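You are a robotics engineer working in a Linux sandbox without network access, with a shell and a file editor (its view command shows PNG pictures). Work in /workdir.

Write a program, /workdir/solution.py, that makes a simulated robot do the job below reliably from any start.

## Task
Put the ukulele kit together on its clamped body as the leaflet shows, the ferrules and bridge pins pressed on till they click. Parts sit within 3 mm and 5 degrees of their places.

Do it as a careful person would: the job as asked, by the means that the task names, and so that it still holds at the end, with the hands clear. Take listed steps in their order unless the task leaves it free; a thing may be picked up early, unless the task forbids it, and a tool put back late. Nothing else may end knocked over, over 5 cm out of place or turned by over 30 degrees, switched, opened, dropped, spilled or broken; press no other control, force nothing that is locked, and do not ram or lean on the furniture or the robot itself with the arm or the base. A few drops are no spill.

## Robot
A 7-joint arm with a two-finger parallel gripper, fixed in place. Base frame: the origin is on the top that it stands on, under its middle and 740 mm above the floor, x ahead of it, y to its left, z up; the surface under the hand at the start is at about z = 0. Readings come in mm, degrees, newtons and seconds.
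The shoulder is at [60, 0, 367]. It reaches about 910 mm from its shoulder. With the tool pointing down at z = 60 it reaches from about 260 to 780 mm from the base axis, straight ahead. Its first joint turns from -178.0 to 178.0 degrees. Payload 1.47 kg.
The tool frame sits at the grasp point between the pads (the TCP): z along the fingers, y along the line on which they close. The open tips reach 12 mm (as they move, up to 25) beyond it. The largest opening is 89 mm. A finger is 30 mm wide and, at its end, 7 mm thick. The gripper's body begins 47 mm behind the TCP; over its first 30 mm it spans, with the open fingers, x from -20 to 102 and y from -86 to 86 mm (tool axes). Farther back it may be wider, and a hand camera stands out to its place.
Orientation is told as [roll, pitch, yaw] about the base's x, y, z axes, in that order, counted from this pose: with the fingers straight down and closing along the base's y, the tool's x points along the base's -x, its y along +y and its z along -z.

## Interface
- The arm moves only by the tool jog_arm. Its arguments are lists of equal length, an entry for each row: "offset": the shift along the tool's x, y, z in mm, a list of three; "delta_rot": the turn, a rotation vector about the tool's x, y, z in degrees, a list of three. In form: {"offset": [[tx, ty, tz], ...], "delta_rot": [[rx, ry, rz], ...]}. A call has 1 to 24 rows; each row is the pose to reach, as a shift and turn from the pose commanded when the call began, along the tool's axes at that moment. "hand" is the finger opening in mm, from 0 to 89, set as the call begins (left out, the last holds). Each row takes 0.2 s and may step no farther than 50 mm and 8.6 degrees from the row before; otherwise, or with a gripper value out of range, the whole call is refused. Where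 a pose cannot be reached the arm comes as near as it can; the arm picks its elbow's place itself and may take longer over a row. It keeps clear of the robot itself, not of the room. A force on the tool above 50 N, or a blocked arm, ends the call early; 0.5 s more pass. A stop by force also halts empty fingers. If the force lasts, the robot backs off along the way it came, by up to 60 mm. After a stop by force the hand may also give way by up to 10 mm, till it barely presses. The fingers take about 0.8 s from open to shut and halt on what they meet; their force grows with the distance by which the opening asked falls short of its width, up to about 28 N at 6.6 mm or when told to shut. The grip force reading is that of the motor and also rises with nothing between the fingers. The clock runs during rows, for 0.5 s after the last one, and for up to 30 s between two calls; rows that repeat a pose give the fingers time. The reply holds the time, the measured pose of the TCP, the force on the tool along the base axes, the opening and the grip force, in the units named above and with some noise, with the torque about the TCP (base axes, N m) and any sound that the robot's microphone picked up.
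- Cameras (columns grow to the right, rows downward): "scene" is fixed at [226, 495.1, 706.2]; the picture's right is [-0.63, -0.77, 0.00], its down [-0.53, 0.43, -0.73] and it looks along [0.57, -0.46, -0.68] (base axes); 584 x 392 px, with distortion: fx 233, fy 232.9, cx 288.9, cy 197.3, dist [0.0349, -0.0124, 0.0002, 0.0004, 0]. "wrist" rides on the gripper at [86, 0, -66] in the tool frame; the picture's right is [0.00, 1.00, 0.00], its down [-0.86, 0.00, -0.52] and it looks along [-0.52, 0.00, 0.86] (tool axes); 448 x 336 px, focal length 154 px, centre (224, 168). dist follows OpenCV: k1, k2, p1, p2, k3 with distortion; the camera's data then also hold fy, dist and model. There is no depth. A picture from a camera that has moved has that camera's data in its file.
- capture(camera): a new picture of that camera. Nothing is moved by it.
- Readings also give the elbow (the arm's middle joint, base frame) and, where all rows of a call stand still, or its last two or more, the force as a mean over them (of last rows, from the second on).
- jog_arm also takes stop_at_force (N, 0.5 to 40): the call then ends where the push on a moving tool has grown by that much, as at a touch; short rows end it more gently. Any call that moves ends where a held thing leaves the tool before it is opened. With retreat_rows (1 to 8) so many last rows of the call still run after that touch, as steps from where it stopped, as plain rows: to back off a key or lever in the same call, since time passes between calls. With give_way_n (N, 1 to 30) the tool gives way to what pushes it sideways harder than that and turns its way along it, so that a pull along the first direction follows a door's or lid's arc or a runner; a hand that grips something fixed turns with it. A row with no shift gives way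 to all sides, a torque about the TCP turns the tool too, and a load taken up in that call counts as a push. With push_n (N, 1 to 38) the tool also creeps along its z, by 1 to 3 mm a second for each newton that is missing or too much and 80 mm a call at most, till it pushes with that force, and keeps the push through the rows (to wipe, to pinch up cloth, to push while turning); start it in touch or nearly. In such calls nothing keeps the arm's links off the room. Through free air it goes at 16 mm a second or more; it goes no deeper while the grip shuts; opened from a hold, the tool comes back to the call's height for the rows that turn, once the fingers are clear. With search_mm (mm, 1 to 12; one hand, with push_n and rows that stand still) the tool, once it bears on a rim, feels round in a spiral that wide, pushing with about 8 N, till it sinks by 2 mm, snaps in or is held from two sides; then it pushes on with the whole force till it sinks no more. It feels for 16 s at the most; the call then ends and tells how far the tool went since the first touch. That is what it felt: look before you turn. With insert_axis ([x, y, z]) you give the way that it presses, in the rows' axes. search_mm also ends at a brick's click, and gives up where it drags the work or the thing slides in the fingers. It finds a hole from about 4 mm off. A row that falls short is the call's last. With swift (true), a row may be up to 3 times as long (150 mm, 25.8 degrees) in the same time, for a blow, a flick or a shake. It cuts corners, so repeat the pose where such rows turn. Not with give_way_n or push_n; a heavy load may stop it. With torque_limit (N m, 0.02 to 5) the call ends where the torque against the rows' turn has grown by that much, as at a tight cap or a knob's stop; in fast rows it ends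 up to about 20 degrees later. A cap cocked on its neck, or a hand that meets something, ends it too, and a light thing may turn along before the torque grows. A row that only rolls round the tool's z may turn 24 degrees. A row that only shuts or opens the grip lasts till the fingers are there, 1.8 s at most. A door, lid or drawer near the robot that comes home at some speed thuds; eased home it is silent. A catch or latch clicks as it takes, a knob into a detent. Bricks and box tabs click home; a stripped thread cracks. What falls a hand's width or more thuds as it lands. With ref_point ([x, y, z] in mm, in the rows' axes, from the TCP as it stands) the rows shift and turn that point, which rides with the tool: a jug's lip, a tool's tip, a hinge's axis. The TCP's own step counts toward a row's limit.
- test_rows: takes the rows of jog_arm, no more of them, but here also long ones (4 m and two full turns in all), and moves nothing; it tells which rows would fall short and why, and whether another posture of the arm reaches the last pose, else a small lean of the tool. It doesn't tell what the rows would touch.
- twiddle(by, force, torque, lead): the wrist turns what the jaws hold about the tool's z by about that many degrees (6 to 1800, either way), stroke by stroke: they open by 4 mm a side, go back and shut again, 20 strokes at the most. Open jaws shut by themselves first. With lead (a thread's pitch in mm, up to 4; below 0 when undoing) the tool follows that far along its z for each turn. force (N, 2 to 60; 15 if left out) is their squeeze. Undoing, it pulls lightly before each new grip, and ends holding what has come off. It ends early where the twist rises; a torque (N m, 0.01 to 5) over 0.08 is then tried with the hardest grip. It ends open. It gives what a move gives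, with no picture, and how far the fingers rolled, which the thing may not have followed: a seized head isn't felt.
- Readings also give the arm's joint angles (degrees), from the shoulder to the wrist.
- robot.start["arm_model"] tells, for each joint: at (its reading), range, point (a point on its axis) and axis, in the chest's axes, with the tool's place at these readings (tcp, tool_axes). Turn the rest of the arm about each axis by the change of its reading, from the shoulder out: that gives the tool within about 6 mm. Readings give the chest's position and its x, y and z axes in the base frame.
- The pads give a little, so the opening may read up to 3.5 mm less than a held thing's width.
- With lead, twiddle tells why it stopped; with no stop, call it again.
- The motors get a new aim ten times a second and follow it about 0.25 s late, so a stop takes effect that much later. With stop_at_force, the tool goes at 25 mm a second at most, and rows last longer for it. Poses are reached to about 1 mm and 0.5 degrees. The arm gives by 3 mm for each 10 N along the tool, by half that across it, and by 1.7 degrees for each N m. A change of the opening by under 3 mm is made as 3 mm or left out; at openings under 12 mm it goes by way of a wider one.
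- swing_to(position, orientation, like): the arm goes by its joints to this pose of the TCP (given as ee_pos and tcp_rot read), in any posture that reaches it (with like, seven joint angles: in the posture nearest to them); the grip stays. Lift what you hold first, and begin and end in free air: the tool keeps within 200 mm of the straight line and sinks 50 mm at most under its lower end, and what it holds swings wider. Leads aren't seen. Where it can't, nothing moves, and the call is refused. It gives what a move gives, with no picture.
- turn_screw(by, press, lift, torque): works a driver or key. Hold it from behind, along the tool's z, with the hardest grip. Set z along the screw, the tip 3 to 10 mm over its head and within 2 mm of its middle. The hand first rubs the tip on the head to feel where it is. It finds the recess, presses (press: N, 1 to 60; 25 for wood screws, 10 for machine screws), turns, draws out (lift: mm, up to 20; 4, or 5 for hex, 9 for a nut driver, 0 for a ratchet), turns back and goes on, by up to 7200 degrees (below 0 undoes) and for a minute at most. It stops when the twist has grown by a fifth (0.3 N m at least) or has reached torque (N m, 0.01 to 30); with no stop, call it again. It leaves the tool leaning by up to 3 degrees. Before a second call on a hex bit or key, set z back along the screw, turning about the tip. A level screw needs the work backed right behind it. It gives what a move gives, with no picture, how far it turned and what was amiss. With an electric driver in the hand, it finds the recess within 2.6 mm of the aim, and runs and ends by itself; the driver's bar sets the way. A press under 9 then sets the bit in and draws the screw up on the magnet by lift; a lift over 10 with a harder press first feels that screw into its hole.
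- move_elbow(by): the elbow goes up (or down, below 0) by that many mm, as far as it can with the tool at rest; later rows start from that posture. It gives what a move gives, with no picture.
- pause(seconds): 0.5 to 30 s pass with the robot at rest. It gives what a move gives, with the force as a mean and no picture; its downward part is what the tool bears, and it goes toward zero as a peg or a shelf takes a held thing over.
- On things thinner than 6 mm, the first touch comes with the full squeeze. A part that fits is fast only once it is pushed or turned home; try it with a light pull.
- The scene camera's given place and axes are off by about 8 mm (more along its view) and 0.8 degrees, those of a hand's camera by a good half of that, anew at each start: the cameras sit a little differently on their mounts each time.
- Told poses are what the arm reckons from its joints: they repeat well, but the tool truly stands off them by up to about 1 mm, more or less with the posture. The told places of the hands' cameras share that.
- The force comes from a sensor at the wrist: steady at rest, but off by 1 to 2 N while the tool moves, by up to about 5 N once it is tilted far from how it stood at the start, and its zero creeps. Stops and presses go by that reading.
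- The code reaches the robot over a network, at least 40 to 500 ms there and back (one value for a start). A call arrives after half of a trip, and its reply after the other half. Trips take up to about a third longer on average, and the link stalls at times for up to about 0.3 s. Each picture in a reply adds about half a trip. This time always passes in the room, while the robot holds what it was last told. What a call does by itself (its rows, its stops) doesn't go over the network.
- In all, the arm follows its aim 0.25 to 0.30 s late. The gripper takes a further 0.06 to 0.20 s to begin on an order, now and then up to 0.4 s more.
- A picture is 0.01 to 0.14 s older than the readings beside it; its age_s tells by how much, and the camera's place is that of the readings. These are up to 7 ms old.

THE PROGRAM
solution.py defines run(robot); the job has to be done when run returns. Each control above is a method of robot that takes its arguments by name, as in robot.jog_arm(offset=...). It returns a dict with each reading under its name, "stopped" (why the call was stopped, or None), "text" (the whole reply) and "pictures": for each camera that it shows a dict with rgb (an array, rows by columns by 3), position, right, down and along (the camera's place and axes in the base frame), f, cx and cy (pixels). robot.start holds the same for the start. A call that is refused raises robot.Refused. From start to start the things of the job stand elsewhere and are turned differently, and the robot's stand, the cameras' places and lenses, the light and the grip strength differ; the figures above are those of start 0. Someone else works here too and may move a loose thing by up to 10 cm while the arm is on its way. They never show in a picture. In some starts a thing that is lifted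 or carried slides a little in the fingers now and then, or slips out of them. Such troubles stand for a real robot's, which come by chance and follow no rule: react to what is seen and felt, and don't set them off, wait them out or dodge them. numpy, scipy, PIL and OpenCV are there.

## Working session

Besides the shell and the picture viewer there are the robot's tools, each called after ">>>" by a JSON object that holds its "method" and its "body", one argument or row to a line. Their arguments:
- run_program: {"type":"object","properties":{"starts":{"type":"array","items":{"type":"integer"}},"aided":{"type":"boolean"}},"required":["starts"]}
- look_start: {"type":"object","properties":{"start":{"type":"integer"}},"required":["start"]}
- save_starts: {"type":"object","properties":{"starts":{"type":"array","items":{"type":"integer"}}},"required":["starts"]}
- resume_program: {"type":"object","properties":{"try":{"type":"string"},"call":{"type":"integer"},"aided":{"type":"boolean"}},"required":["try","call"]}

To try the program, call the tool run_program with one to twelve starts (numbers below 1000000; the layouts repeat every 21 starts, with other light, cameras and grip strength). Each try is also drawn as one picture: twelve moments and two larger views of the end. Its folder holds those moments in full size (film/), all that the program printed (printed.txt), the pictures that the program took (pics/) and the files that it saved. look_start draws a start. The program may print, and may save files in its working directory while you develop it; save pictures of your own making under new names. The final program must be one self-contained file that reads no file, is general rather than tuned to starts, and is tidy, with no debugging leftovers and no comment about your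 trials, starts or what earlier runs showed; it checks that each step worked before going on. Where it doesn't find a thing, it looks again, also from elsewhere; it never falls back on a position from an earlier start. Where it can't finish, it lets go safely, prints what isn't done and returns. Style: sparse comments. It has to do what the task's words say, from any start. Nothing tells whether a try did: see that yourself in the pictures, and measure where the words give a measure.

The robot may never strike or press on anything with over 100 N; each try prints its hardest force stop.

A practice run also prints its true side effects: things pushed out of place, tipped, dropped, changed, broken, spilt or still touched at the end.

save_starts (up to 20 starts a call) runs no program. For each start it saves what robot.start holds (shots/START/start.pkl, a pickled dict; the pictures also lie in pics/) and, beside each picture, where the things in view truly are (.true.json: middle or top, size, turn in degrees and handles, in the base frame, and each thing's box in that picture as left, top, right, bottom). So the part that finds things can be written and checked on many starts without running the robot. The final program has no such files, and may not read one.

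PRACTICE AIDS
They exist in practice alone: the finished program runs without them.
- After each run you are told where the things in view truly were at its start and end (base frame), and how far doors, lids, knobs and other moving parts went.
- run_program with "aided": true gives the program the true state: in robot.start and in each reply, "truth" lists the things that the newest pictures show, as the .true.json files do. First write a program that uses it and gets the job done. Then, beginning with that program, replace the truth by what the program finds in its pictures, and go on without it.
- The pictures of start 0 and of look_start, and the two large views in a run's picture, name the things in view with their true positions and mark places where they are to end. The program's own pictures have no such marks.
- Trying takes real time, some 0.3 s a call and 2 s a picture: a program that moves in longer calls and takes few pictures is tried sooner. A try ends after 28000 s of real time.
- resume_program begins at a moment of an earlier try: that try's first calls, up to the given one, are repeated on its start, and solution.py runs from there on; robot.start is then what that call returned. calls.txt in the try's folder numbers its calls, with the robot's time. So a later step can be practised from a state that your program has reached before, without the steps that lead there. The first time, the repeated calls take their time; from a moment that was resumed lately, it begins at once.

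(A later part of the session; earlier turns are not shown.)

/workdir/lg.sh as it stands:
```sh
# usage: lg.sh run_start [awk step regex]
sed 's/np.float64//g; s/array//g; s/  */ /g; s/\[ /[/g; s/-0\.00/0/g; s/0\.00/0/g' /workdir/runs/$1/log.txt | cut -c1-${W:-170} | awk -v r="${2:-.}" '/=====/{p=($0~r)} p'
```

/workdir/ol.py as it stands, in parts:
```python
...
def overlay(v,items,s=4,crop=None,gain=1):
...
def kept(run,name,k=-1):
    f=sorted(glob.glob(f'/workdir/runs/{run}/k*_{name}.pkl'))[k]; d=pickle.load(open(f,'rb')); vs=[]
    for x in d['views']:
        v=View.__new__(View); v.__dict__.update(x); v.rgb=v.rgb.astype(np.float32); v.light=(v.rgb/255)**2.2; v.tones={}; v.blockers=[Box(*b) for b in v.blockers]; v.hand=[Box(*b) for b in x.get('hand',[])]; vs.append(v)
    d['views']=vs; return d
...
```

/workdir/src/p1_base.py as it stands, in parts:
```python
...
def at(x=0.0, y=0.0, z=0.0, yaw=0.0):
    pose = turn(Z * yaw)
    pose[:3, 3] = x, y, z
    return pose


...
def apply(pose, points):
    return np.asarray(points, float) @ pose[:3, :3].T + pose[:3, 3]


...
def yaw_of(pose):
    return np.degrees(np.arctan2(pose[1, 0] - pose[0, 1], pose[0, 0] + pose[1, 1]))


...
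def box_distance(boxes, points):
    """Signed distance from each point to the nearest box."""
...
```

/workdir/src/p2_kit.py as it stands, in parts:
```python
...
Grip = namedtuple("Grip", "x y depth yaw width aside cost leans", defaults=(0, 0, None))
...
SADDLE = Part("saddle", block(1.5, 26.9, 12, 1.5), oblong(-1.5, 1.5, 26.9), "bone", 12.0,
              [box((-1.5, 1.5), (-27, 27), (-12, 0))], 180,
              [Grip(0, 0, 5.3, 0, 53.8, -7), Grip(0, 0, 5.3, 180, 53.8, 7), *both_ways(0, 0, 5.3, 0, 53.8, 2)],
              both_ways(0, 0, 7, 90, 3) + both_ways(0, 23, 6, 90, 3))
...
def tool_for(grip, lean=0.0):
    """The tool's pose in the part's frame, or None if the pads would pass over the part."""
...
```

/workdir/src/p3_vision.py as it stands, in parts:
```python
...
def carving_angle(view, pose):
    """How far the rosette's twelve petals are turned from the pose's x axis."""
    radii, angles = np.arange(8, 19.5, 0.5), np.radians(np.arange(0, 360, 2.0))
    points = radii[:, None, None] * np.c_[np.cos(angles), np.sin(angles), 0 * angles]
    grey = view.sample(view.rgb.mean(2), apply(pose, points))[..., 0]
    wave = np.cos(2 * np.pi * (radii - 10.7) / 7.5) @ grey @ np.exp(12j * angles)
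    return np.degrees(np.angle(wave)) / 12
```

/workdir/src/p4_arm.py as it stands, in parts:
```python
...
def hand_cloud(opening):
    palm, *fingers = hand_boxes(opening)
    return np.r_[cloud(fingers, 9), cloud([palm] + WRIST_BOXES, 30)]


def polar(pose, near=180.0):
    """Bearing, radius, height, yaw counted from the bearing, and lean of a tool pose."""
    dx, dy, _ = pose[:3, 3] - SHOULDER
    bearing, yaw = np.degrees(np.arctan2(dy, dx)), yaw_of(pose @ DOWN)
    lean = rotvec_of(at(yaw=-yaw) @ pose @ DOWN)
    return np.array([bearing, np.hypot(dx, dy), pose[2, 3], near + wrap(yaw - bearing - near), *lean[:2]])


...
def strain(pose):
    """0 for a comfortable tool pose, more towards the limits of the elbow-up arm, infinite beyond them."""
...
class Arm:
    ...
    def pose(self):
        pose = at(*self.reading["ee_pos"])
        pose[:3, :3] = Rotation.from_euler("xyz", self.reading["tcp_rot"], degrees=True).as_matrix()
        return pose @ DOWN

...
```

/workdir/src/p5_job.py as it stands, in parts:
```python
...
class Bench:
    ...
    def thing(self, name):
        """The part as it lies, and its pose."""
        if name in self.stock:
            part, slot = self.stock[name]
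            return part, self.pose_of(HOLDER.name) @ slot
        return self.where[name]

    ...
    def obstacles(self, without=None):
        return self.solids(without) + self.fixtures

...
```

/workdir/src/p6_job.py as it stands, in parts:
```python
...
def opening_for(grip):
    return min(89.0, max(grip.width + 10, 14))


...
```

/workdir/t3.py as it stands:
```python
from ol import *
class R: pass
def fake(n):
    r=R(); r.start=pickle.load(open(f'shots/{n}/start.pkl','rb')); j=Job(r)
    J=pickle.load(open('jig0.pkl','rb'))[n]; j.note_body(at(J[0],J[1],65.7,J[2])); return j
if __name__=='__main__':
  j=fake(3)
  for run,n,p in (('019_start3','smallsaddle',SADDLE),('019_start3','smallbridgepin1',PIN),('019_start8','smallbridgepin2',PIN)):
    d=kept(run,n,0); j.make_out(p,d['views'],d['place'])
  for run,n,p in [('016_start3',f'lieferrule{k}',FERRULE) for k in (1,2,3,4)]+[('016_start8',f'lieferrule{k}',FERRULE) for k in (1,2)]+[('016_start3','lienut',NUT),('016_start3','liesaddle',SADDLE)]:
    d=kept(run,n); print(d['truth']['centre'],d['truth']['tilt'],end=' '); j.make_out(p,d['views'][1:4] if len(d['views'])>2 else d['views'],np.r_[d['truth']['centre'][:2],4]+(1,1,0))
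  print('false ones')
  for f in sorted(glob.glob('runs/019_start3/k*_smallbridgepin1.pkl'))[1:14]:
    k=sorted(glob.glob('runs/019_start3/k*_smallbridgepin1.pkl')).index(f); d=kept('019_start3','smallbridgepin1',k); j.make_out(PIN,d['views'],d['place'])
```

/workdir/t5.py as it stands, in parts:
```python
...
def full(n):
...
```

```bash
cd /workdir && W=140 sh lg.sh 026_start44 '= saddle' | grep -v "^ push\|^ *(" | head -90; W=130 sh lg.sh 026_start42 '= (fretboard)' | head -12
```

```text
===== saddle 1238.2
choose 2.43 (0, 0, 5.3, 180, 53.8, 7, 0, None) 0 [-11.00 395.00 44.00 24.00 0 -8.00] [15.00 227.00 100 255.00 0 -8.00]
source 0.91 0.71 340 [0.02 0.27 0.20 0 0 0.07] [364.90 -92.59 13.39]
item 0.98 102 0.96 [-0.44 -0.01 -0.01 0.02 0 -0.34]
at [0.11 -0.31 0.16 0.16 0.10 0.45] [1.10 1.10 0.50]
 !! 1259.6 [] stopped in row 3: the held thing left the tool; the commanded pose is 0.0 [449.6, -71.2, 48.6]
closed 0.0 22.5 [0.70 0.60 0.30]
TROUBLE the fingers did not get hold of the saddle
spot parts holder ((1.79), (1.0), ([365.47, -89.10, 13.13]), 15, 0)
choose 4.36 (0, 0, 5.3, 180, 53.8, 7, 0, None) 0 [-10 394.00 44.00 25.00 0 -8.00] [15.00 227.00 100 255.00 0 -8.00]
source 0.98 0.53 333 [-3.59 0 0.22 0 0 0.02] [362.00 -90.03 13.34]
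item 0.8 102 0.84 [0.23 0.22 -0.02 0 0 -0.06]
at [-0.38 -0.25 -0.24 0.13 0.10 0.24] [1.00 1.10 0.20]
 !! short ((3.953940197944315), (0.3294966161363411)) [-0.4, 25.1, -2.1, 144.5, 53.7, 4.1, 109.7] [1.60 1.80 7.30]
closed 0.0 16.4 [2.20 1.80 6.50]
TROUBLE the fingers did not get hold of the saddle
 !! short ((3.9718858338940244), (0.4226549952378436)) [-0.6, 25.1, -1.8, 144.5, 53.9, 4.0, 109.4] [0.90 0.70 0.70]
 !! short ((3.63593179253961), (0.5099018891296166)) [4.8, 21.8, -7.9, 146.2, 49.0, 6.9, 114.4] [0.80 0.60 0.40]
spot parts holder ((1.72), (1.0), ([365.98, -84.26, 13.68]), 17, 0)
choose 3.43 (0, 0, 5.3, 0, 53.8, -7, 0, None) 180 [-8.00 404.00 45.00 25.00 0 -12.00] [13.00 225.00 101.00 77.00 0 -12.00]
source 0.99 0.67 308 [-1.29 -0.11 -0.22 0 0 0.03] [364.77 -84.73 13.46]
item 0.76 102 1.0 [-2.78 -0.26 0.11 0 0 0.06]
at [-0.36 0.18 0.30 -0.24 -0.10 -0.21] [0.90 1.10 0.30]
 !! 1328.2 [] stopped in row 2: the held thing left the tool; the commanded pose is 0.0 [459.8, -56.3, 44.5]
closed 0.0 22.9 [0.80 0.60 0.40]
TROUBLE the fingers did not get hold of the saddle
spot parts holder ((1.69), (0.93), ([366.24, -88.38, 13.51]), 16, 0)
choose 5.9 (0, 0, 5.3, 0, 53.8, 0, 2, None) 0 [-9.00 405.00 44.00 25.00 0 -8.00] [13.00 225.00 100 77.00 0 -8.00]
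source 0.94 0.59 316 [-2.43 -0.08 -0.22 0 0 0.03] [363.93 -89.13 13.30]
item 0.12 102 0.08 [-0.45 0.56 -0.03 0 0 -0.31]
TROUBLE the saddle is not in the holder
 straighten 0 [6.00 28.00 -35.00 121.00 44.00 65.00 22.00] [-39.00 24.00 13.00 123.00 23.00 54.00 37.00]
sightings [456.16 -62.50 0] [[470.0, -84.0, 21.0], [454.0, -40.0, 21.0], [490.0, 66.0, 75.0], [280.0, 30.0, 79.0], [488.0, 60.0, 70.0]]
make out [468.16 -84.50 20.60] 0.86 (False, False, ([456.37, -62.85, 19.60]), 16) []
choose 6.26 ((6.0), 0, (2.6), 270, (12.0), -11, 2.1, None) 0 [-9.00 407.00 46.00 115.00 0 -24.00] True
 straighten 40 [-46.00 19.00 40 141.00 18.00 35.00 52.00] [-20 15.00 15.00 140 30 38.00 43.00]
source 0.94 0.95 130 [-0.15 1.76 0.01 0 0 0.01] [455.74 -61.19 19.61]
at [0.04 -0.27 0.34 0.14 0 -0.13] [1.30 1.00 0.20]
floor -0.94 [1.30 1.00 1.10]
closed 12.1 27.7 [1.20 0.80 0.40]
put down [-33.00 445.00 29.00 153.00 0 -24.00] [428.96 -242.64 2.90]
make out [422.17 -223.65 4.00] 0.79 (False, False, ([440.04, -238.81, 3.02]), -150) []
choose 0.16 (10, 0, 2.8, 180, 53.8, -13, 0, None) 0 [-35.00 439.00 22.00 245.00 0 0] True
source 0.61 0.96 176 [0.15 0.17 0.02 0 0 0.25] [440 -239.03 3.04]
at [0.08 0.64 0.46 0.10 0.10 -0.35] [0.90 0.90 0.50]
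floor 0.05 [1.00 0.70 0.80]
closed 53.9 27.2 [1.80 0.90 4.00]
fold 0 [-9.00 215.00 88.00 278.00 0 0] [-22.2, -7.0, 19.3, 178.8, 17.2, 8.1, -109.2] [1.00 1.10 1.70] [-0.02 -1.00 0]
 [0.16 -0.29 0.22] [1.00 0.90 2.10] 53.9
 [0.36 0.97 1.07] [1.10 0.20 4.40] 53.9
 [0.46 0.47 0.97] [1.20 2.70 7.30] 53.9
 [0.66 -0.63 0.47] [-0.40 2.80 11.70] 53.9
 [0.96 -1.17 0.73] [1.00 1.80 11.80] 53.9
 [0.76 -0.97 0.33] [1.70 -1.80 11.80] 53.9
 [0.26 0.13 0.23] [2.00 -3.50 12.50] 53.9
 [0.06 0.80 0.09] [1.20 -2.70 13.20] 53.9
 [-0.24 -0.04 -0.26] [2.30 -0.60 13.20] 53.9
 [-0.54 -0.27 0.36] [1.90 -3.20 13.40] 53.9
 [-0.55 0.10 -0.85] [-0.40 -4.10 13.60] 53.9
 [-0.36 -0.41 -0.21] [0.40 -3.70 13.40] 53.9
 [0.04 -0.90 -0.53] [-0.80 -5.90 13.10] 53.9
 [0.03 -0.27 0.58] [1.30 -9.70 10.50] 53.9
 [0.12 0.20 -0.08] [-0.60 -7.70 13.50] 53.9
 [0.30 -0.57 0.16] [0.30 -7.60 12.30] 53.9
 [0.39 -0.49 -0.08] [0.40 -10.60 12.50] 53.9
 [0.79 0.81 -0.38] [-0.20 -9.20 14.40] 53.9
 [0.59 0.51 -0.58] [2.60 -7.30 9.20] 53.9
 [-0.01 -0.79 0.42] [4.00 -8.40 9.00] 53.9
 [-0.53 -1.39 0.22] [3.30 -14.00 9.50] 53.9
 [-0.53 -0.59 -0.38] [0 -16.00 9.80] 53.9
folded ([], ([12.59, 0, 10.76])) [-17.8, -11.1, 18.1, 179.5, 17.5, 11.6, -106.3]
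put down [-35.00 442.00 22.00 275.00 0 0] [429.11 -242.17 11.79]
make out [427.11 -240.17 4.00] 0.71 (False, False, ([425.75, -247.89, 3.02]), 62) []
choose 0.22 (10, 0, 2.8, 180, 53.8, -13, 0, None) 0 [-31.00 440 22.00 93.00 0 0] True
source 0.89 0.96 176 [-0.10 -0.15 0.02 0 0 0.03] [425.83 -248.05 3.04]
at [-0.56 0.05 0.17 0 -0.10 -0.06] [1.00 0.60 0.20]
floor 0.32 [1.50 1.10 1.70]
closed 53.9 26.7 [0.30 0.80 5.10]
fold 0 [55.00 248.00 88.00 104.00 0 0] [47.9, -2.0, 7.7, 173.2, 3.2, 8.7, 74.1] [1.20 1.20 1.80] [-0.93 0.36 0]
 [-0.24 -0.38 0.60] [0.90 1.00 4.10] 53.9
 [0.01 -0.34 1.14] [-0.10 0.90 6.60] 53.9
 [0.01 0.06 1.04] [0.40 -1.10 9.60] 53.9
 [0.47 0.43 1.10] [-1.80 -0.10 12.80] 53.9
 [0.47 0.83 0.80] [-0.60 0.20 13.40] 53.9
 [0.47 0.83 -0.20] [-1.00 1.50 12.20] 53.9
 [0.44 0.65 0.36] [-2.00 2.80 13.00] 53.9
 [0.01 0.50 0.41] [-0.90 3.10 13.00] 53.9
 [-0.41 0.18 -0.66] [-1.70 5.00 12.40] 53.9
 [-1.11 -0.20 -0.68] [-4.30 5.50 10.10] 53.9
 [-1.01 -0.70 -0.88] [-4.10 3.90 10.10] 53.9
===== fretboard 961.2
spot fretboard ((1.63), (0.9), ([271.90, 150.02, 17.45]), -111, 0)
choose 0.7 (-8.6, 0, 3.7, 180, 40, 0, 0, None) 0 [36.00 266.00 39.00 212.00 0 -4.00] [2.00 348.00 92.00 223.00 0 -4.00]
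source 0.86 0.84 655 [-0.05 0.20 -0.92 0 0 0.14] [272.10 149.99 16.53]
at [-0.61 0.26 -0.14 -0.21 -0.40 -0.14] [-0.30 0.90 -0.60]
 !! 993.1 [] stopped in row 3: the held thing left the tool; the commanded pose is 0.0 [276.2, 158.6, 42.7]
closed 0.0 21.9 [-0.80 0.40 0.50]
TROUBLE the fingers did not get hold of the fretboard
spot fretboard ((1.62), (0.88), ([276.26, 150.35, 17.16]), -113, 0)
choose 2.7 (-8.6, 0, 3.7, 180, 40, 0, 0, None) 0 [36.00 270 39.00 211.00 0 -4.00] [2.00 348.00 92.00 223.00 0 -4.00]
source 0.88 0.86 655 [0.21 -0.43 -0.52 0 0 0.02] [275.78 150.32 16.64]
at [-0.35 -0.11 0.45 -0.20 0.10 0.02] [-0.40 1.00 -0.80]
```

```bash
cd /workdir && cat > t2.py <<'EOF'
from t5 import *
j,steps=full(13); part,pose=j.thing('bridge'); boxes=j.obstacles('bridge')
for g in (Grip(0,0,7.5,180,84),Grip(0,0,7.5,0,84),Grip(0,33,7.5,270,29.5)):
  for lean in (-36,-28,36,40,44,48,52):
    t=tool_for(g,lean)
    if t is None or polar(pose@t)[5]*(1 if g.yaw else -1)<0: continue
    pick=pose@t; w=apply(at(z=3)@pick,hand_cloud(opening_for(g))); d=[box_distance([b],w).min() for b in boxes]; k=int(np.argmin(d))
    print(g.yaw,lean,round(strain(pick),1),round(w[:,2].min(),1),round(d[k],1),boxes[k].pose[:3,3],boxes[k].half)
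for s in (43,45,46):
    d=kept(f'026_start{s}','rosette_src',0); print(s,[carving_angle(v,d['source']) for v in d['views']],yaw_of(d['source']))
    d=kept(f'026_start{s}','rosette_sock',0); print('   in hand',[carving_angle(v,v.tool@d['held']) for v in d['views']])
import re
for f in sorted(glob.glob('runs/02[36]_*/log.txt')):
    for m in re.finditer(r'spot (\D+) \(np.float64\(([\d.]+)\), np.float64\(([\d.]+)\), array\(\[([^\]]*)\]',open(f).read()):
        if float(m[2])<1.42: print(f[5:16],m[1],m[2],m[3],m[4])
EOF
python3 t2.py
```

```text
180 36 5.7 5.9 14.6 [ 60.   0. 265.] [ 50.  50. 165.]
180 40 5.8 5.8 8.0 [280.  -47.   23.7] [11. 32. 24.]
180 44 5.9 5.8 1.0 [280.  -47.   23.7] [11. 32. 24.]
180 48 5.9 5.7 -6.1 [280.  -47.   23.7] [11. 32. 24.]
180 52 5.9 5.6 -8.6 [280.  -47.   23.7] [11. 32. 24.]
0 -36 0.0 5.9 -9.0 [280.  -47.   23.7] [11. 32. 24.]
0 -28 0.0 6.0 -7.5 [280.  -47.   23.7] [11. 32. 24.]
270 36 4.8 5.2 -1.0 [-1.5 45.5 90. ] [141.5 178.5  13. ]
270 40 5.1 5.2 0.8 [-1.5 45.5 90. ] [141.5 178.5  13. ]
270 44 5.3 5.1 2.5 [-1.5 45.5 90. ] [141.5 178.5  13. ]
270 48 5.4 5.1 4.9 [-1.5 45.5 90. ] [141.5 178.5  13. ]
270 52 5.5 5.0 7.8 [-1.5 45.5 90. ] [141.5 178.5  13. ]
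43 [np.float64(0.0432214897087638), np.float64(0.07259082808756279)] -80.81507849379608
   in hand [np.float64(-4.841138639884617), np.float64(-4.82392802749113)]
45 [np.float64(-0.23285020448556684), np.float64(-0.28704884899061217)] -26.585831891475127
   in hand [np.float64(5.377885565089167), np.float64(5.360632794369843)]
46 [np.float64(-0.1308673666988834), np.float64(-0.16137596948465474)] -46.3121036021825
   in hand [np.float64(-0.0017259306206492912), np.float64(-0.019203272962901287)]
023_start34 bridge 1.41 0.77 172.07, -10.21,   8.97
023_start35 fretboard 1.03 0.63  248.38, -192.54,   16.12
023_start35 fretboard 1.05 0.75  261.35, -226.47,   50.27
026_start43 rosette 1.09 0.81 228.50, -61.92,  -2.98
026_start43 rosette 1.03 0.67 237.66, -63.86,  21.68
026_start43 rosette 0.96 0.61 246.29, -56.38,  11.62
026_start43 rosette 1.13 0.63 265.64, 178.97,  -4.74
026_start43 rosette 1.16 0.68 559.17, 196.92,  79.64
026_start44 fretboard 1.37 0.78 103.91, 343.62,  17.68
026_start45 rosette 1.0 0.72 351.64,  92.08,  11.52
026_start45 rosette 0.94 0.62 345.40,  92.74,  11.70
026_start45 rosette 1.02 0.67 245.79,  85.39,  71.42
026_start45 rosette 1.25 0.71 228.30, 276.10,   1.04
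026_start49 fretboard 1.36 0.78  95.88, 328.93,  17.70
```

```bash
cd /workdir && ls runs/026_start44/ | grep -i "fold\|smallsaddle"; W=140 sh lg.sh 026_start44 '= saddle' | grep "^fold\|^put\|^make\|^closed\|^floor" | tail -n +9 | cut -c1-120; cat > t2.py <<'EOF'
from ol import *
ims=[]
for k in range(3):
    d=kept('026_start44','fold1saddle',k); v=d['views'][0]; v.blockers=v.hand
    ims.append(overlay(v,[(SADDLE.edges,v.tool@d['held'])],4,(130,100),1.3))
cv2.imwrite('v/a.png',np.hstack(ims))
EOF
python3 t2.py; grep -n "Swing((" src_old2/p2_kit.py src_old1/p2_kit.py; cat exp3.py
```

```text
k071_smallsaddle.pkl
k073_smallsaddle.pkl
k075_fold1saddle.pkl
k076_smallsaddle.pkl
k078_fold1saddle.pkl
k079_smallsaddle.pkl
k080_smallsaddle.pkl
k082_smallsaddle.pkl
k084_fold1saddle.pkl
k085_smallsaddle.pkl
k086_smallsaddle.pkl
k088_smallsaddle.pkl
k089_smallsaddle.pkl
k090_smallsaddle.pkl
k091_smallsaddle.pkl
k094_fold1saddle.pkl
k095_smallsaddle.pkl
k096_smallsaddle.pkl
k097_smallsaddle.pkl
k099_smallsaddle.pkl
k100_smallsaddle.pkl
k101_smallsaddle.pkl
k102_smallsaddle.pkl
k104_fold1saddle.pkl
k105_smallsaddle.pkl
k106_smallsaddle.pkl
k107_smallsaddle.pkl
k109_smallsaddle.pkl
k111_fold1saddle.pkl
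floor 0.05 [1.00 0.70 0.80]
closed 53.9 27.2 [1.80 0.90 4.00]
fold 0 [-9.00 215.00 88.00 278.00 0 0] [-22.2, -7.0, 19.3, 178.8, 17.2, 8.1, -109.2] [1.00 1.10 1.70] [-0.02 -1.00 0]
folded ([], ([12.59, 0, 10.76])) [-17.8, -11.1, 18.1, 179.5, 17.5, 11.6, -106.3]
put down [-35.00 442.00 22.00 275.00 0 0] [429.11 -242.17 11.79]
make out [427.11 -240.17 4.00] 0.71 (False, False, ([425.75, -247.89, 3.02]), 62) []
floor 0.32 [1.50 1.10 1.70]
closed 53.9 26.7 [0.30 0.80 5.10]
fold 0 [55.00 248.00 88.00 104.00 0 0] [47.9, -2.0, 7.7, 173.2, 3.2, 8.7, 74.1] [1.20 1.20 1.80] [-0.93 0.36 0]
folded ([], ([13.23, 0, 10.34])) [46.5, -4.2, 7.0, 172.9, 3.2, 11.2, 72.0]
put down [-32.00 441.00 23.00 91.00 0 0] [428.93 -242.44 12.28]
make out [428.93 -244.44 4.00] 0.57 (False, False, ([429.58, -241.02, 3.02]), -121) []
make out [406.93 -230.44 4.00] 0.57 (False, False, ([429.58, -241.02, 3.02]), -121) []
make out [406.93 -232.44 4.00] 0.69 (False, False, ([424.17, -249.88, 3.03]), 59) []
floor 0.28 [1.00 1.30 0.70]
closed 53.9 27.6 [0.70 0.40 5.00]
fold 0 [55.00 248.00 88.00 104.00 0 0] [74.1, -2.0, -21.3, 173.0, -6.2, 8.9, 80.6] [0.40 0.10 4.00] [-0.93 0.36 0]
folded ([], ([12.82, 0, 10.49])) [72.8, -4.7, -23.2, 173.1, -8.5, 11.1, 79.6]
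put down [-32.00 441.00 23.00 91.00 0 0] [429.03 -241.81 12.36]
make out [407.03 -233.81 4.00] 0.57 (False, False, ([422.20, -253.40, 3.02]), 60) []
make out [423.03 -243.81 4.00] 0.57 (False, False, ([422.20, -253.40, 3.02]), 60) []
make out [447.03 -257.81 4.00] 0.63 (False, False, ([423.11, -252.18, 3.02]), 60) []
make out [423.03 -241.81 4.00] 0.62 (False, False, ([429.15, -241.83, 3.02]), -120) []
make out [405.03 -233.81 4.00] 0.55 (False, False, ([422.82, -253.63, 3.02]), 60) []
make out [427.03 -251.81 4.00] 0.54 (False, False, ([428.87, -243.27, 3.01]), -120) []
floor 0.24 [0.80 0.90 0.80]
closed 53.9 27.7 [0.10 0.70 5.10]
fold 0 [55.00 248.00 89.00 104.00 0 0] [24.3, -2.4, 32.8, 172.9, 8.2, 9.2, 70.4] [0.50 1.10 0.50] [-0.93 0.36 0]
folded ([], ([12.30, 0, 10.41])) [18.0, -5.3, 39.7, 172.5, 16.4, 12.1, 62.7]
put down [-32.00 442.00 22.00 92.00 0 0] [429.94 -242.57 12.01]
make out [405.94 -242.57 4.00] 0.65 (False, False, ([421.97, -257.73, 3.02]), 72) []
make out [421.94 -248.57 4.00] 0.65 (False, False, ([421.97, -257.73, 3.02]), 72) []
make out [445.94 -256.57 4.00] 0.65 (False, False, ([421.97, -257.73, 3.02]), 72) []
make out [447.94 -256.57 4.00] 0.6 (False, False, ([422.79, -256.59, 3.02]), 72) []
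make out [423.94 -248.57 4.00] 0.6 (False, False, ([422.79, -256.59, 3.02]), 72) []
make out [401.94 -242.57 4.00] 0.61 (False, False, ([422.52, -258.00, 3.02]), 72) []
make out [425.94 -254.57 4.00] 0.61 (False, False, ([422.52, -258.00, 3.02]), 72) []
floor 0.21 [0.60 0.80 0.90]
closed 53.9 27.4 [0.10 0.50 5.10]
fold 0 [55.00 248.00 88.00 104.00 0 0] [38.5, -2.1, 17.6, 173.0, 4.4, 9.2, 73.1] [0.80 1.00 0.30] [-0.93 0.36 0]
folded ([], ([13.08, 0, 10.44])) [37.4, -4.4, 17.6, 173.1, 6.4, 10.9, 70.1]
put down [-31.00 440 22.00 91.00 0 0] [429.09 -241.25 11.96]
make out [405.09 -237.25 4.00] 0.57 (False, False, ([418.89, -257.17, 3.02]), 57) []
make out [443.09 -261.25 4.00] 0.57 (False, False, ([418.89, -257.18, 3.02]), 57) []
make out [419.09 -247.25 4.00] 0.57 (False, False, ([418.89, -257.17, 3.02]), 57) []
make out [403.09 -237.25 4.00] 0.7 (False, False, ([419.40, -256.22, 3.02]), 57) []
floor 0.25 [1.00 1.00 0.80]
closed 53.9 26.7 [-0.80 1.20 5.60]
fold 0 [55.00 247.00 88.00 284.00 0 0] [47.6, -2.1, 7.7, 173.2, 1.5, 8.9, -104.9] [1.00 0.30 0.60] [-0.93 0.36 0]
folded ([], ([-13.49, 0, 10.41])) [46.0, -4.5, 7.4, 172.9, 2.0, 11.7, -107.3]
put down [-31.00 442.00 23.00 272.00 0 0] [430.32 -242.68 12.26]

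def run(robot):
    job, steps = Job(robot), leaflet()
    job.prepare(steps); S = {s.name: s for s in steps}; DEV.update(job=job)
    real = Job.seat
    def seat(self, step):
        return real(self, step) if step.base in ("body",) or step.base in DONE else seat(self, S[step.base]) @ step.seat
    Job.seat = seat; DONE = []
    for name, rounds in PLAN:
        step = S[name]; note("=====", name, job.arm.reading["time_s"])
        if not rounds:
            if "pin" in name: DROPS[name] = "tumble"
            try: job.fit_part(step); DONE.append(name); print(name, "ok")
            except Trouble as t: print(name, "FAILED", t)
            continue
        try:
            job.fetch(step, False)
            for k in range(rounds):
                DEV["round"] = k
                if k in ALT: ALT[k]()
                try: force_drop(job, name, step.part, "tumble")
                except Dropped: job.free_hand(step)
                for attempt in range(2):
                    try: job.fetch(step, False); print(name, k, "ok"); break
                    except Trouble as t: note("TROUBLE", t); print(name, k, t); job.free_hand(step)
                else: break
            if job.held is not None: job.put_down(name, step.part)
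        except Trouble as t: print(name, "FAILED", t); job.free_hand(step)
ALT = {}
```

View /workdir/v/a.png

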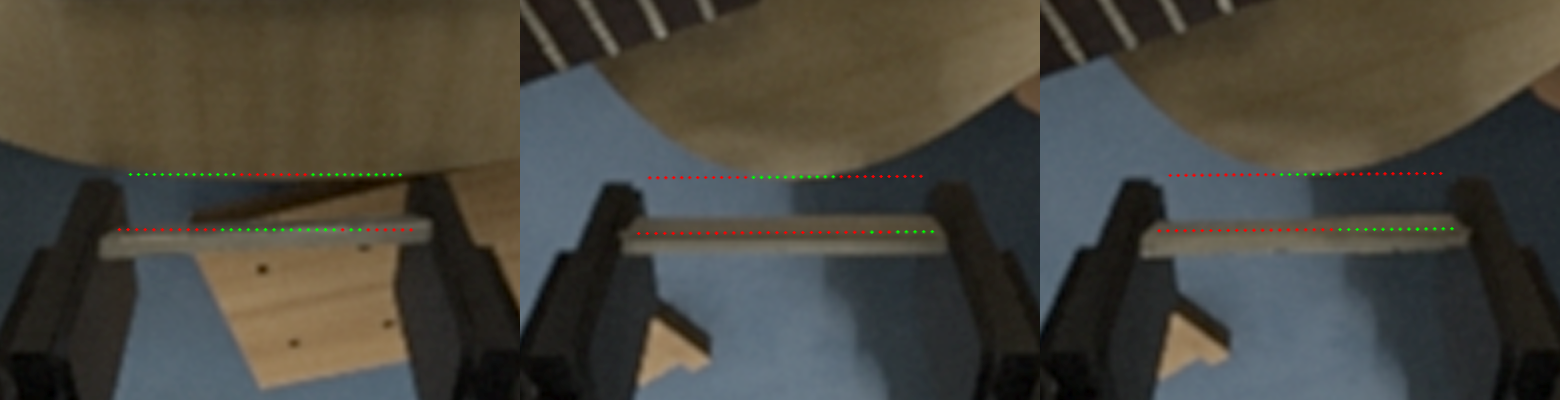

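```bash
cd /workdir && ls runs/021_* -d; ls runs/021_start3 | grep -v "^k" | head; for f in runs/0{19,20,21,22}_*/log.txt; do python3 - $f <<'EOF'
import sys,re
for sec in open(sys.argv[1]).read().split('=====')[1:]:
    name=sec.split('\n')[0]
    if 'saddle' in name or 'nut' in name:
        for part in sec.split('\nfold ')[1:]:
            body=part.split('folded')[0]; F=[[float(x) for x in m.split()] for m in re.findall(r'\] \[([-\d. ]+)\] [\d.]+\n',body)]
            mo=re.search(r'make out [^\n]*?\((True|False)',part)
            print(sys.argv[1][5:16],name.split()[0],[round((f[0]**2+f[1]**2+f[2]**2)**.5) for f in F],mo and mo[1])
EOF
done; W=140 sh lg.sh 026_start45 '= nut' | grep -v "^ push\|^ *(" | cut -c1-110| head -24
```

```text
runs/021_start7
020_start3/ nut [6, 8, 7, 7, 8, 8, 9] False
020_start3/ nut [3, 3, 5, 7, 8, 10, 10] False
020_start3/ nut [5, 6, 6, 6, 7, 11, 11] False
020_start3/ nut [6, 5, 6, 6, 14, 17, 17] False
020_start3/ nut [3, 7, 6, 7, 8, 8, 8] False
020_start3/ nut [2, 5, 6, 6, 7, 8, 8] False
020_start3/ nut [7, 7, 7, 8, 8, 9, 9] False
020_start3/ nut [3, 8, 8, 7, 8, 8, 9] False
020_start3/ nut [6, 6, 5, 12, 14, 16, 16] False
020_start3/ nut [7, 7, 6, 6, 7, 8, 8] False
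020_start3/ nut [5, 7, 8, 10, 9, 10, 11] False
020_start3/ nut [3, 7, 6, 7, 8, 8, 8] None
020_start5/ nut [4, 9, 11, 13, 12, 12, 12] False
020_start5/ nut [2, 6, 9, 9, 7, 6, 10] False
020_start5/ nut [10, 18, 23, 21, 24, 29, 15] False
020_start5/ nut [1, 8, 10, 13, 11, 12, 12] False
020_start5/ nut [7, 9, 8, 3, 8, 9, 10] False
020_start5/ nut [8, 9, 12, 14, 12, 13, 12] False
020_start5/ nut [8, 12, 12, 10, 5, 11, 11] False
020_start5/ nut [11, 17, 21, 18, 19, 19, 19] False
020_start5/ nut [4, 8, 6, 5, 7, 9, 10] False
020_start5/ nut [3, 8, 7, 6, 6, 8, 12] None
020_start7/ nut [4, 7, 9, 9, 9, 10, 10] True
022_start3/ saddle [4, 9, 3, 5, 5, 5, 7, 9, 9, 11, 13, 14, 14, 16, 18, 18, 18, 18, 18, 19, 19, 19, 20, 20, 20, 20, 18, 19, 20, 19, 20, 20, 20, 19, 20, 19, 19] False
022_start3/ saddle [2, 5, 3, 5, 6, 7, 9, 10, 12, 14, 16, 17, 17, 19, 18, 18, 20, 20, 20, 20, 20, 20, 20, 20, 20, 20, 20, 19, 20, 20, 20, 20, 20, 20] False
022_start3/ saddle [4, 4, 5, 6, 7, 8, 10, 13, 15, 16, 17, 18, 18, 18, 19, 18, 19, 19, 19, 19, 19, 19, 19, 20, 18, 18, 18, 19, 19, 19, 19, 19] False
022_start3/ saddle [4, 6, 4, 5, 5, 7, 8, 10, 12, 13, 15, 15, 17, 17, 17, 19, 19, 19, 19, 20, 20, 20, 20, 20, 20, 20, 20, 20, 19, 20, 20, 20, 20] False
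022_start3/ saddle [6, 9, 5, 5, 7, 11, 10, 11, 13, 13, 14, 14, 13, 14, 14, 16, 16, 16, 17, 16, 16, 16, 18, 17, 18, 18, 19, 20, 19, 19, 20, 20, 19, 20, 20, 20, 20, 20, 20, 20, 20, 19] False
022_start3/ saddle [5, 6, 6, 6, 7, 9, 9, 11, 13, 14, 14, 15, 17, 16, 18, 18, 18, 19, 19, 19, 20, 20, 20, 20, 20, 20, 21, 20, 20, 20, 20, 20, 21, 21, 20] False
022_start3/ saddle [3, 3, 4, 6, 7, 8, 9, 10, 12, 13, 14, 15, 17, 18, 18, 19, 19, 19, 19, 19, 19, 20, 20, 20, 20, 20, 20, 21, 21, 20, 20, 20, 20, 20, 20, 20] False
022_start3/ saddle [10, 4, 7, 7, 9, 10, 10, 13, 12, 14, 13, 13, 14, 16, 16, 15, 15, 16, 16, 18, 18, 18, 18, 18, 18, 19, 19, 19, 20, 20, 20, 20, 20, 19, 20, 20, 20, 20, 20, 20] False
022_start3/ saddle [3, 5, 5, 7, 8, 8, 10, 11, 13, 14, 15, 16, 17, 18, 18, 18, 18, 20, 19, 20, 20, 19, 19, 20, 20, 20, 20, 20, 20, 20, 20, 20, 20, 20, 20] None
022_start5/ saddle [3, 6, 8, 8, 9, 10, 12, 12, 15, 15, 16, 16, 16, 16, 16, 16, 16, 18, 18, 18, 19, 19, 19, 19, 19, 19, 22, 22, 22, 22, 22, 22, 22, 22, 22, 22, 22, 22] False
022_start7/ saddle [10, 11, 8, 8, 10, 10, 10, 11, 12, 12, 12, 11, 12, 13, 15, 17] False
022_start7/ saddle [10, 10, 10, 10, 11, 10, 10, 10, 10, 13, 11, 10, 11, 12, 13, 15, 16] False
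022_start7/ nut [4, 6, 6, 1, 2, 5, 4, 5, 6, 9, 13, 15, 16, 19, 21, 22, 21, 21, 21] None
===== nut 704.3
choose 0.39 (0, 0, 4.5, 90, 5.9, 0, 0, None) 0 [-36.00 453.00 44.00 282.00 0 0] [53.00 369.00 97.00 127.00 0 0
source 1.0 0.71 423 [-0.09 -0.12 0.31 0 0 0.04] [371.99 -243.81 13.19]
item 1.0 109 1.0 [-0.01 -0.08 0.01 0 0 -0.15]
at [-0.70 0.26 0.37 0.20 0.10 -0.09] [0.50 0.40 0.80]
closed 6.0 27.5 [0.40 0.60 1.10]
 !! 732.9 [] stopped in row 7: the held thing left the tool; the commanded pose is 0.0 [353.4, -147.3, 120.0]
TROUBLE it slipped out of the fingers
 straighten 0 [4.00 -5.00 -45.00 162.00 23.00 22.00 -103.00] [-18.00 -4.00 -23.00 162.00 28.00 22.00 -106.00]
sightings [353.55 -146.85 0] [[366.0, -219.0, 17.0], [362.0, -227.0, 17.0], [358.0, -237.0, 17.0], [256.0, -23
 straighten 0 [3.00 19.00 -36.00 143.00 45.00 37.00 27.00] [-43.00 15.00 8.00 145.00 25.00 29.00 42.00]
make out [363.55 -216.85 16.59] 0.88 (True, False, ([361.83, -223.57, 22.79]), 156) []
choose 0.06 (0, 0, 4.5, 90, 5.9, 0, 0, None) 0 [-37.00 376.00 43.00 102.00 0 0] [53.00 369.00 97.00 127.00 0 0
source 0.84 0.73 90 [-0.42 -0.24 0 0 0 -0.52] [362.31 -223.53 22.80]
at [-0.06 -0.29 -0.14 -0.20 -0.20 0.26] [0.40 0.30 0.70]
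closed 6.0 27.0 [0.60 0.20 0.90]
 straighten 0 [21.00 2.00 39.00 156.00 -4.00 22.00 64.00] [58.00 2.00 3.00 156.00 0 22.00 62.00]
in hand 1.0 20 [0.11 -0.04 0 -0.01 -0.47 -0.01]
in hand 1.0 20 [-0.20 0.16 0 0.02 0.30 0.06]
socket 0.83 448 [0.10 0.22 0.21] [-0.02 -0.41 0.37 0.05 -0.02 0.08]
gauge -0.4 [0.50 0.40 1.10]
settled (0, 0) [0.41 -0.38 0.10 -0.22 0.20 -0.04]
down [-0.25 0.33 -0.40 0.08 -0.20 -0.04] [-0.10 0.10 0.20]
press 6 0.0 -0.74ls: cannot access 'runs/021_start3': No such file or directory
```

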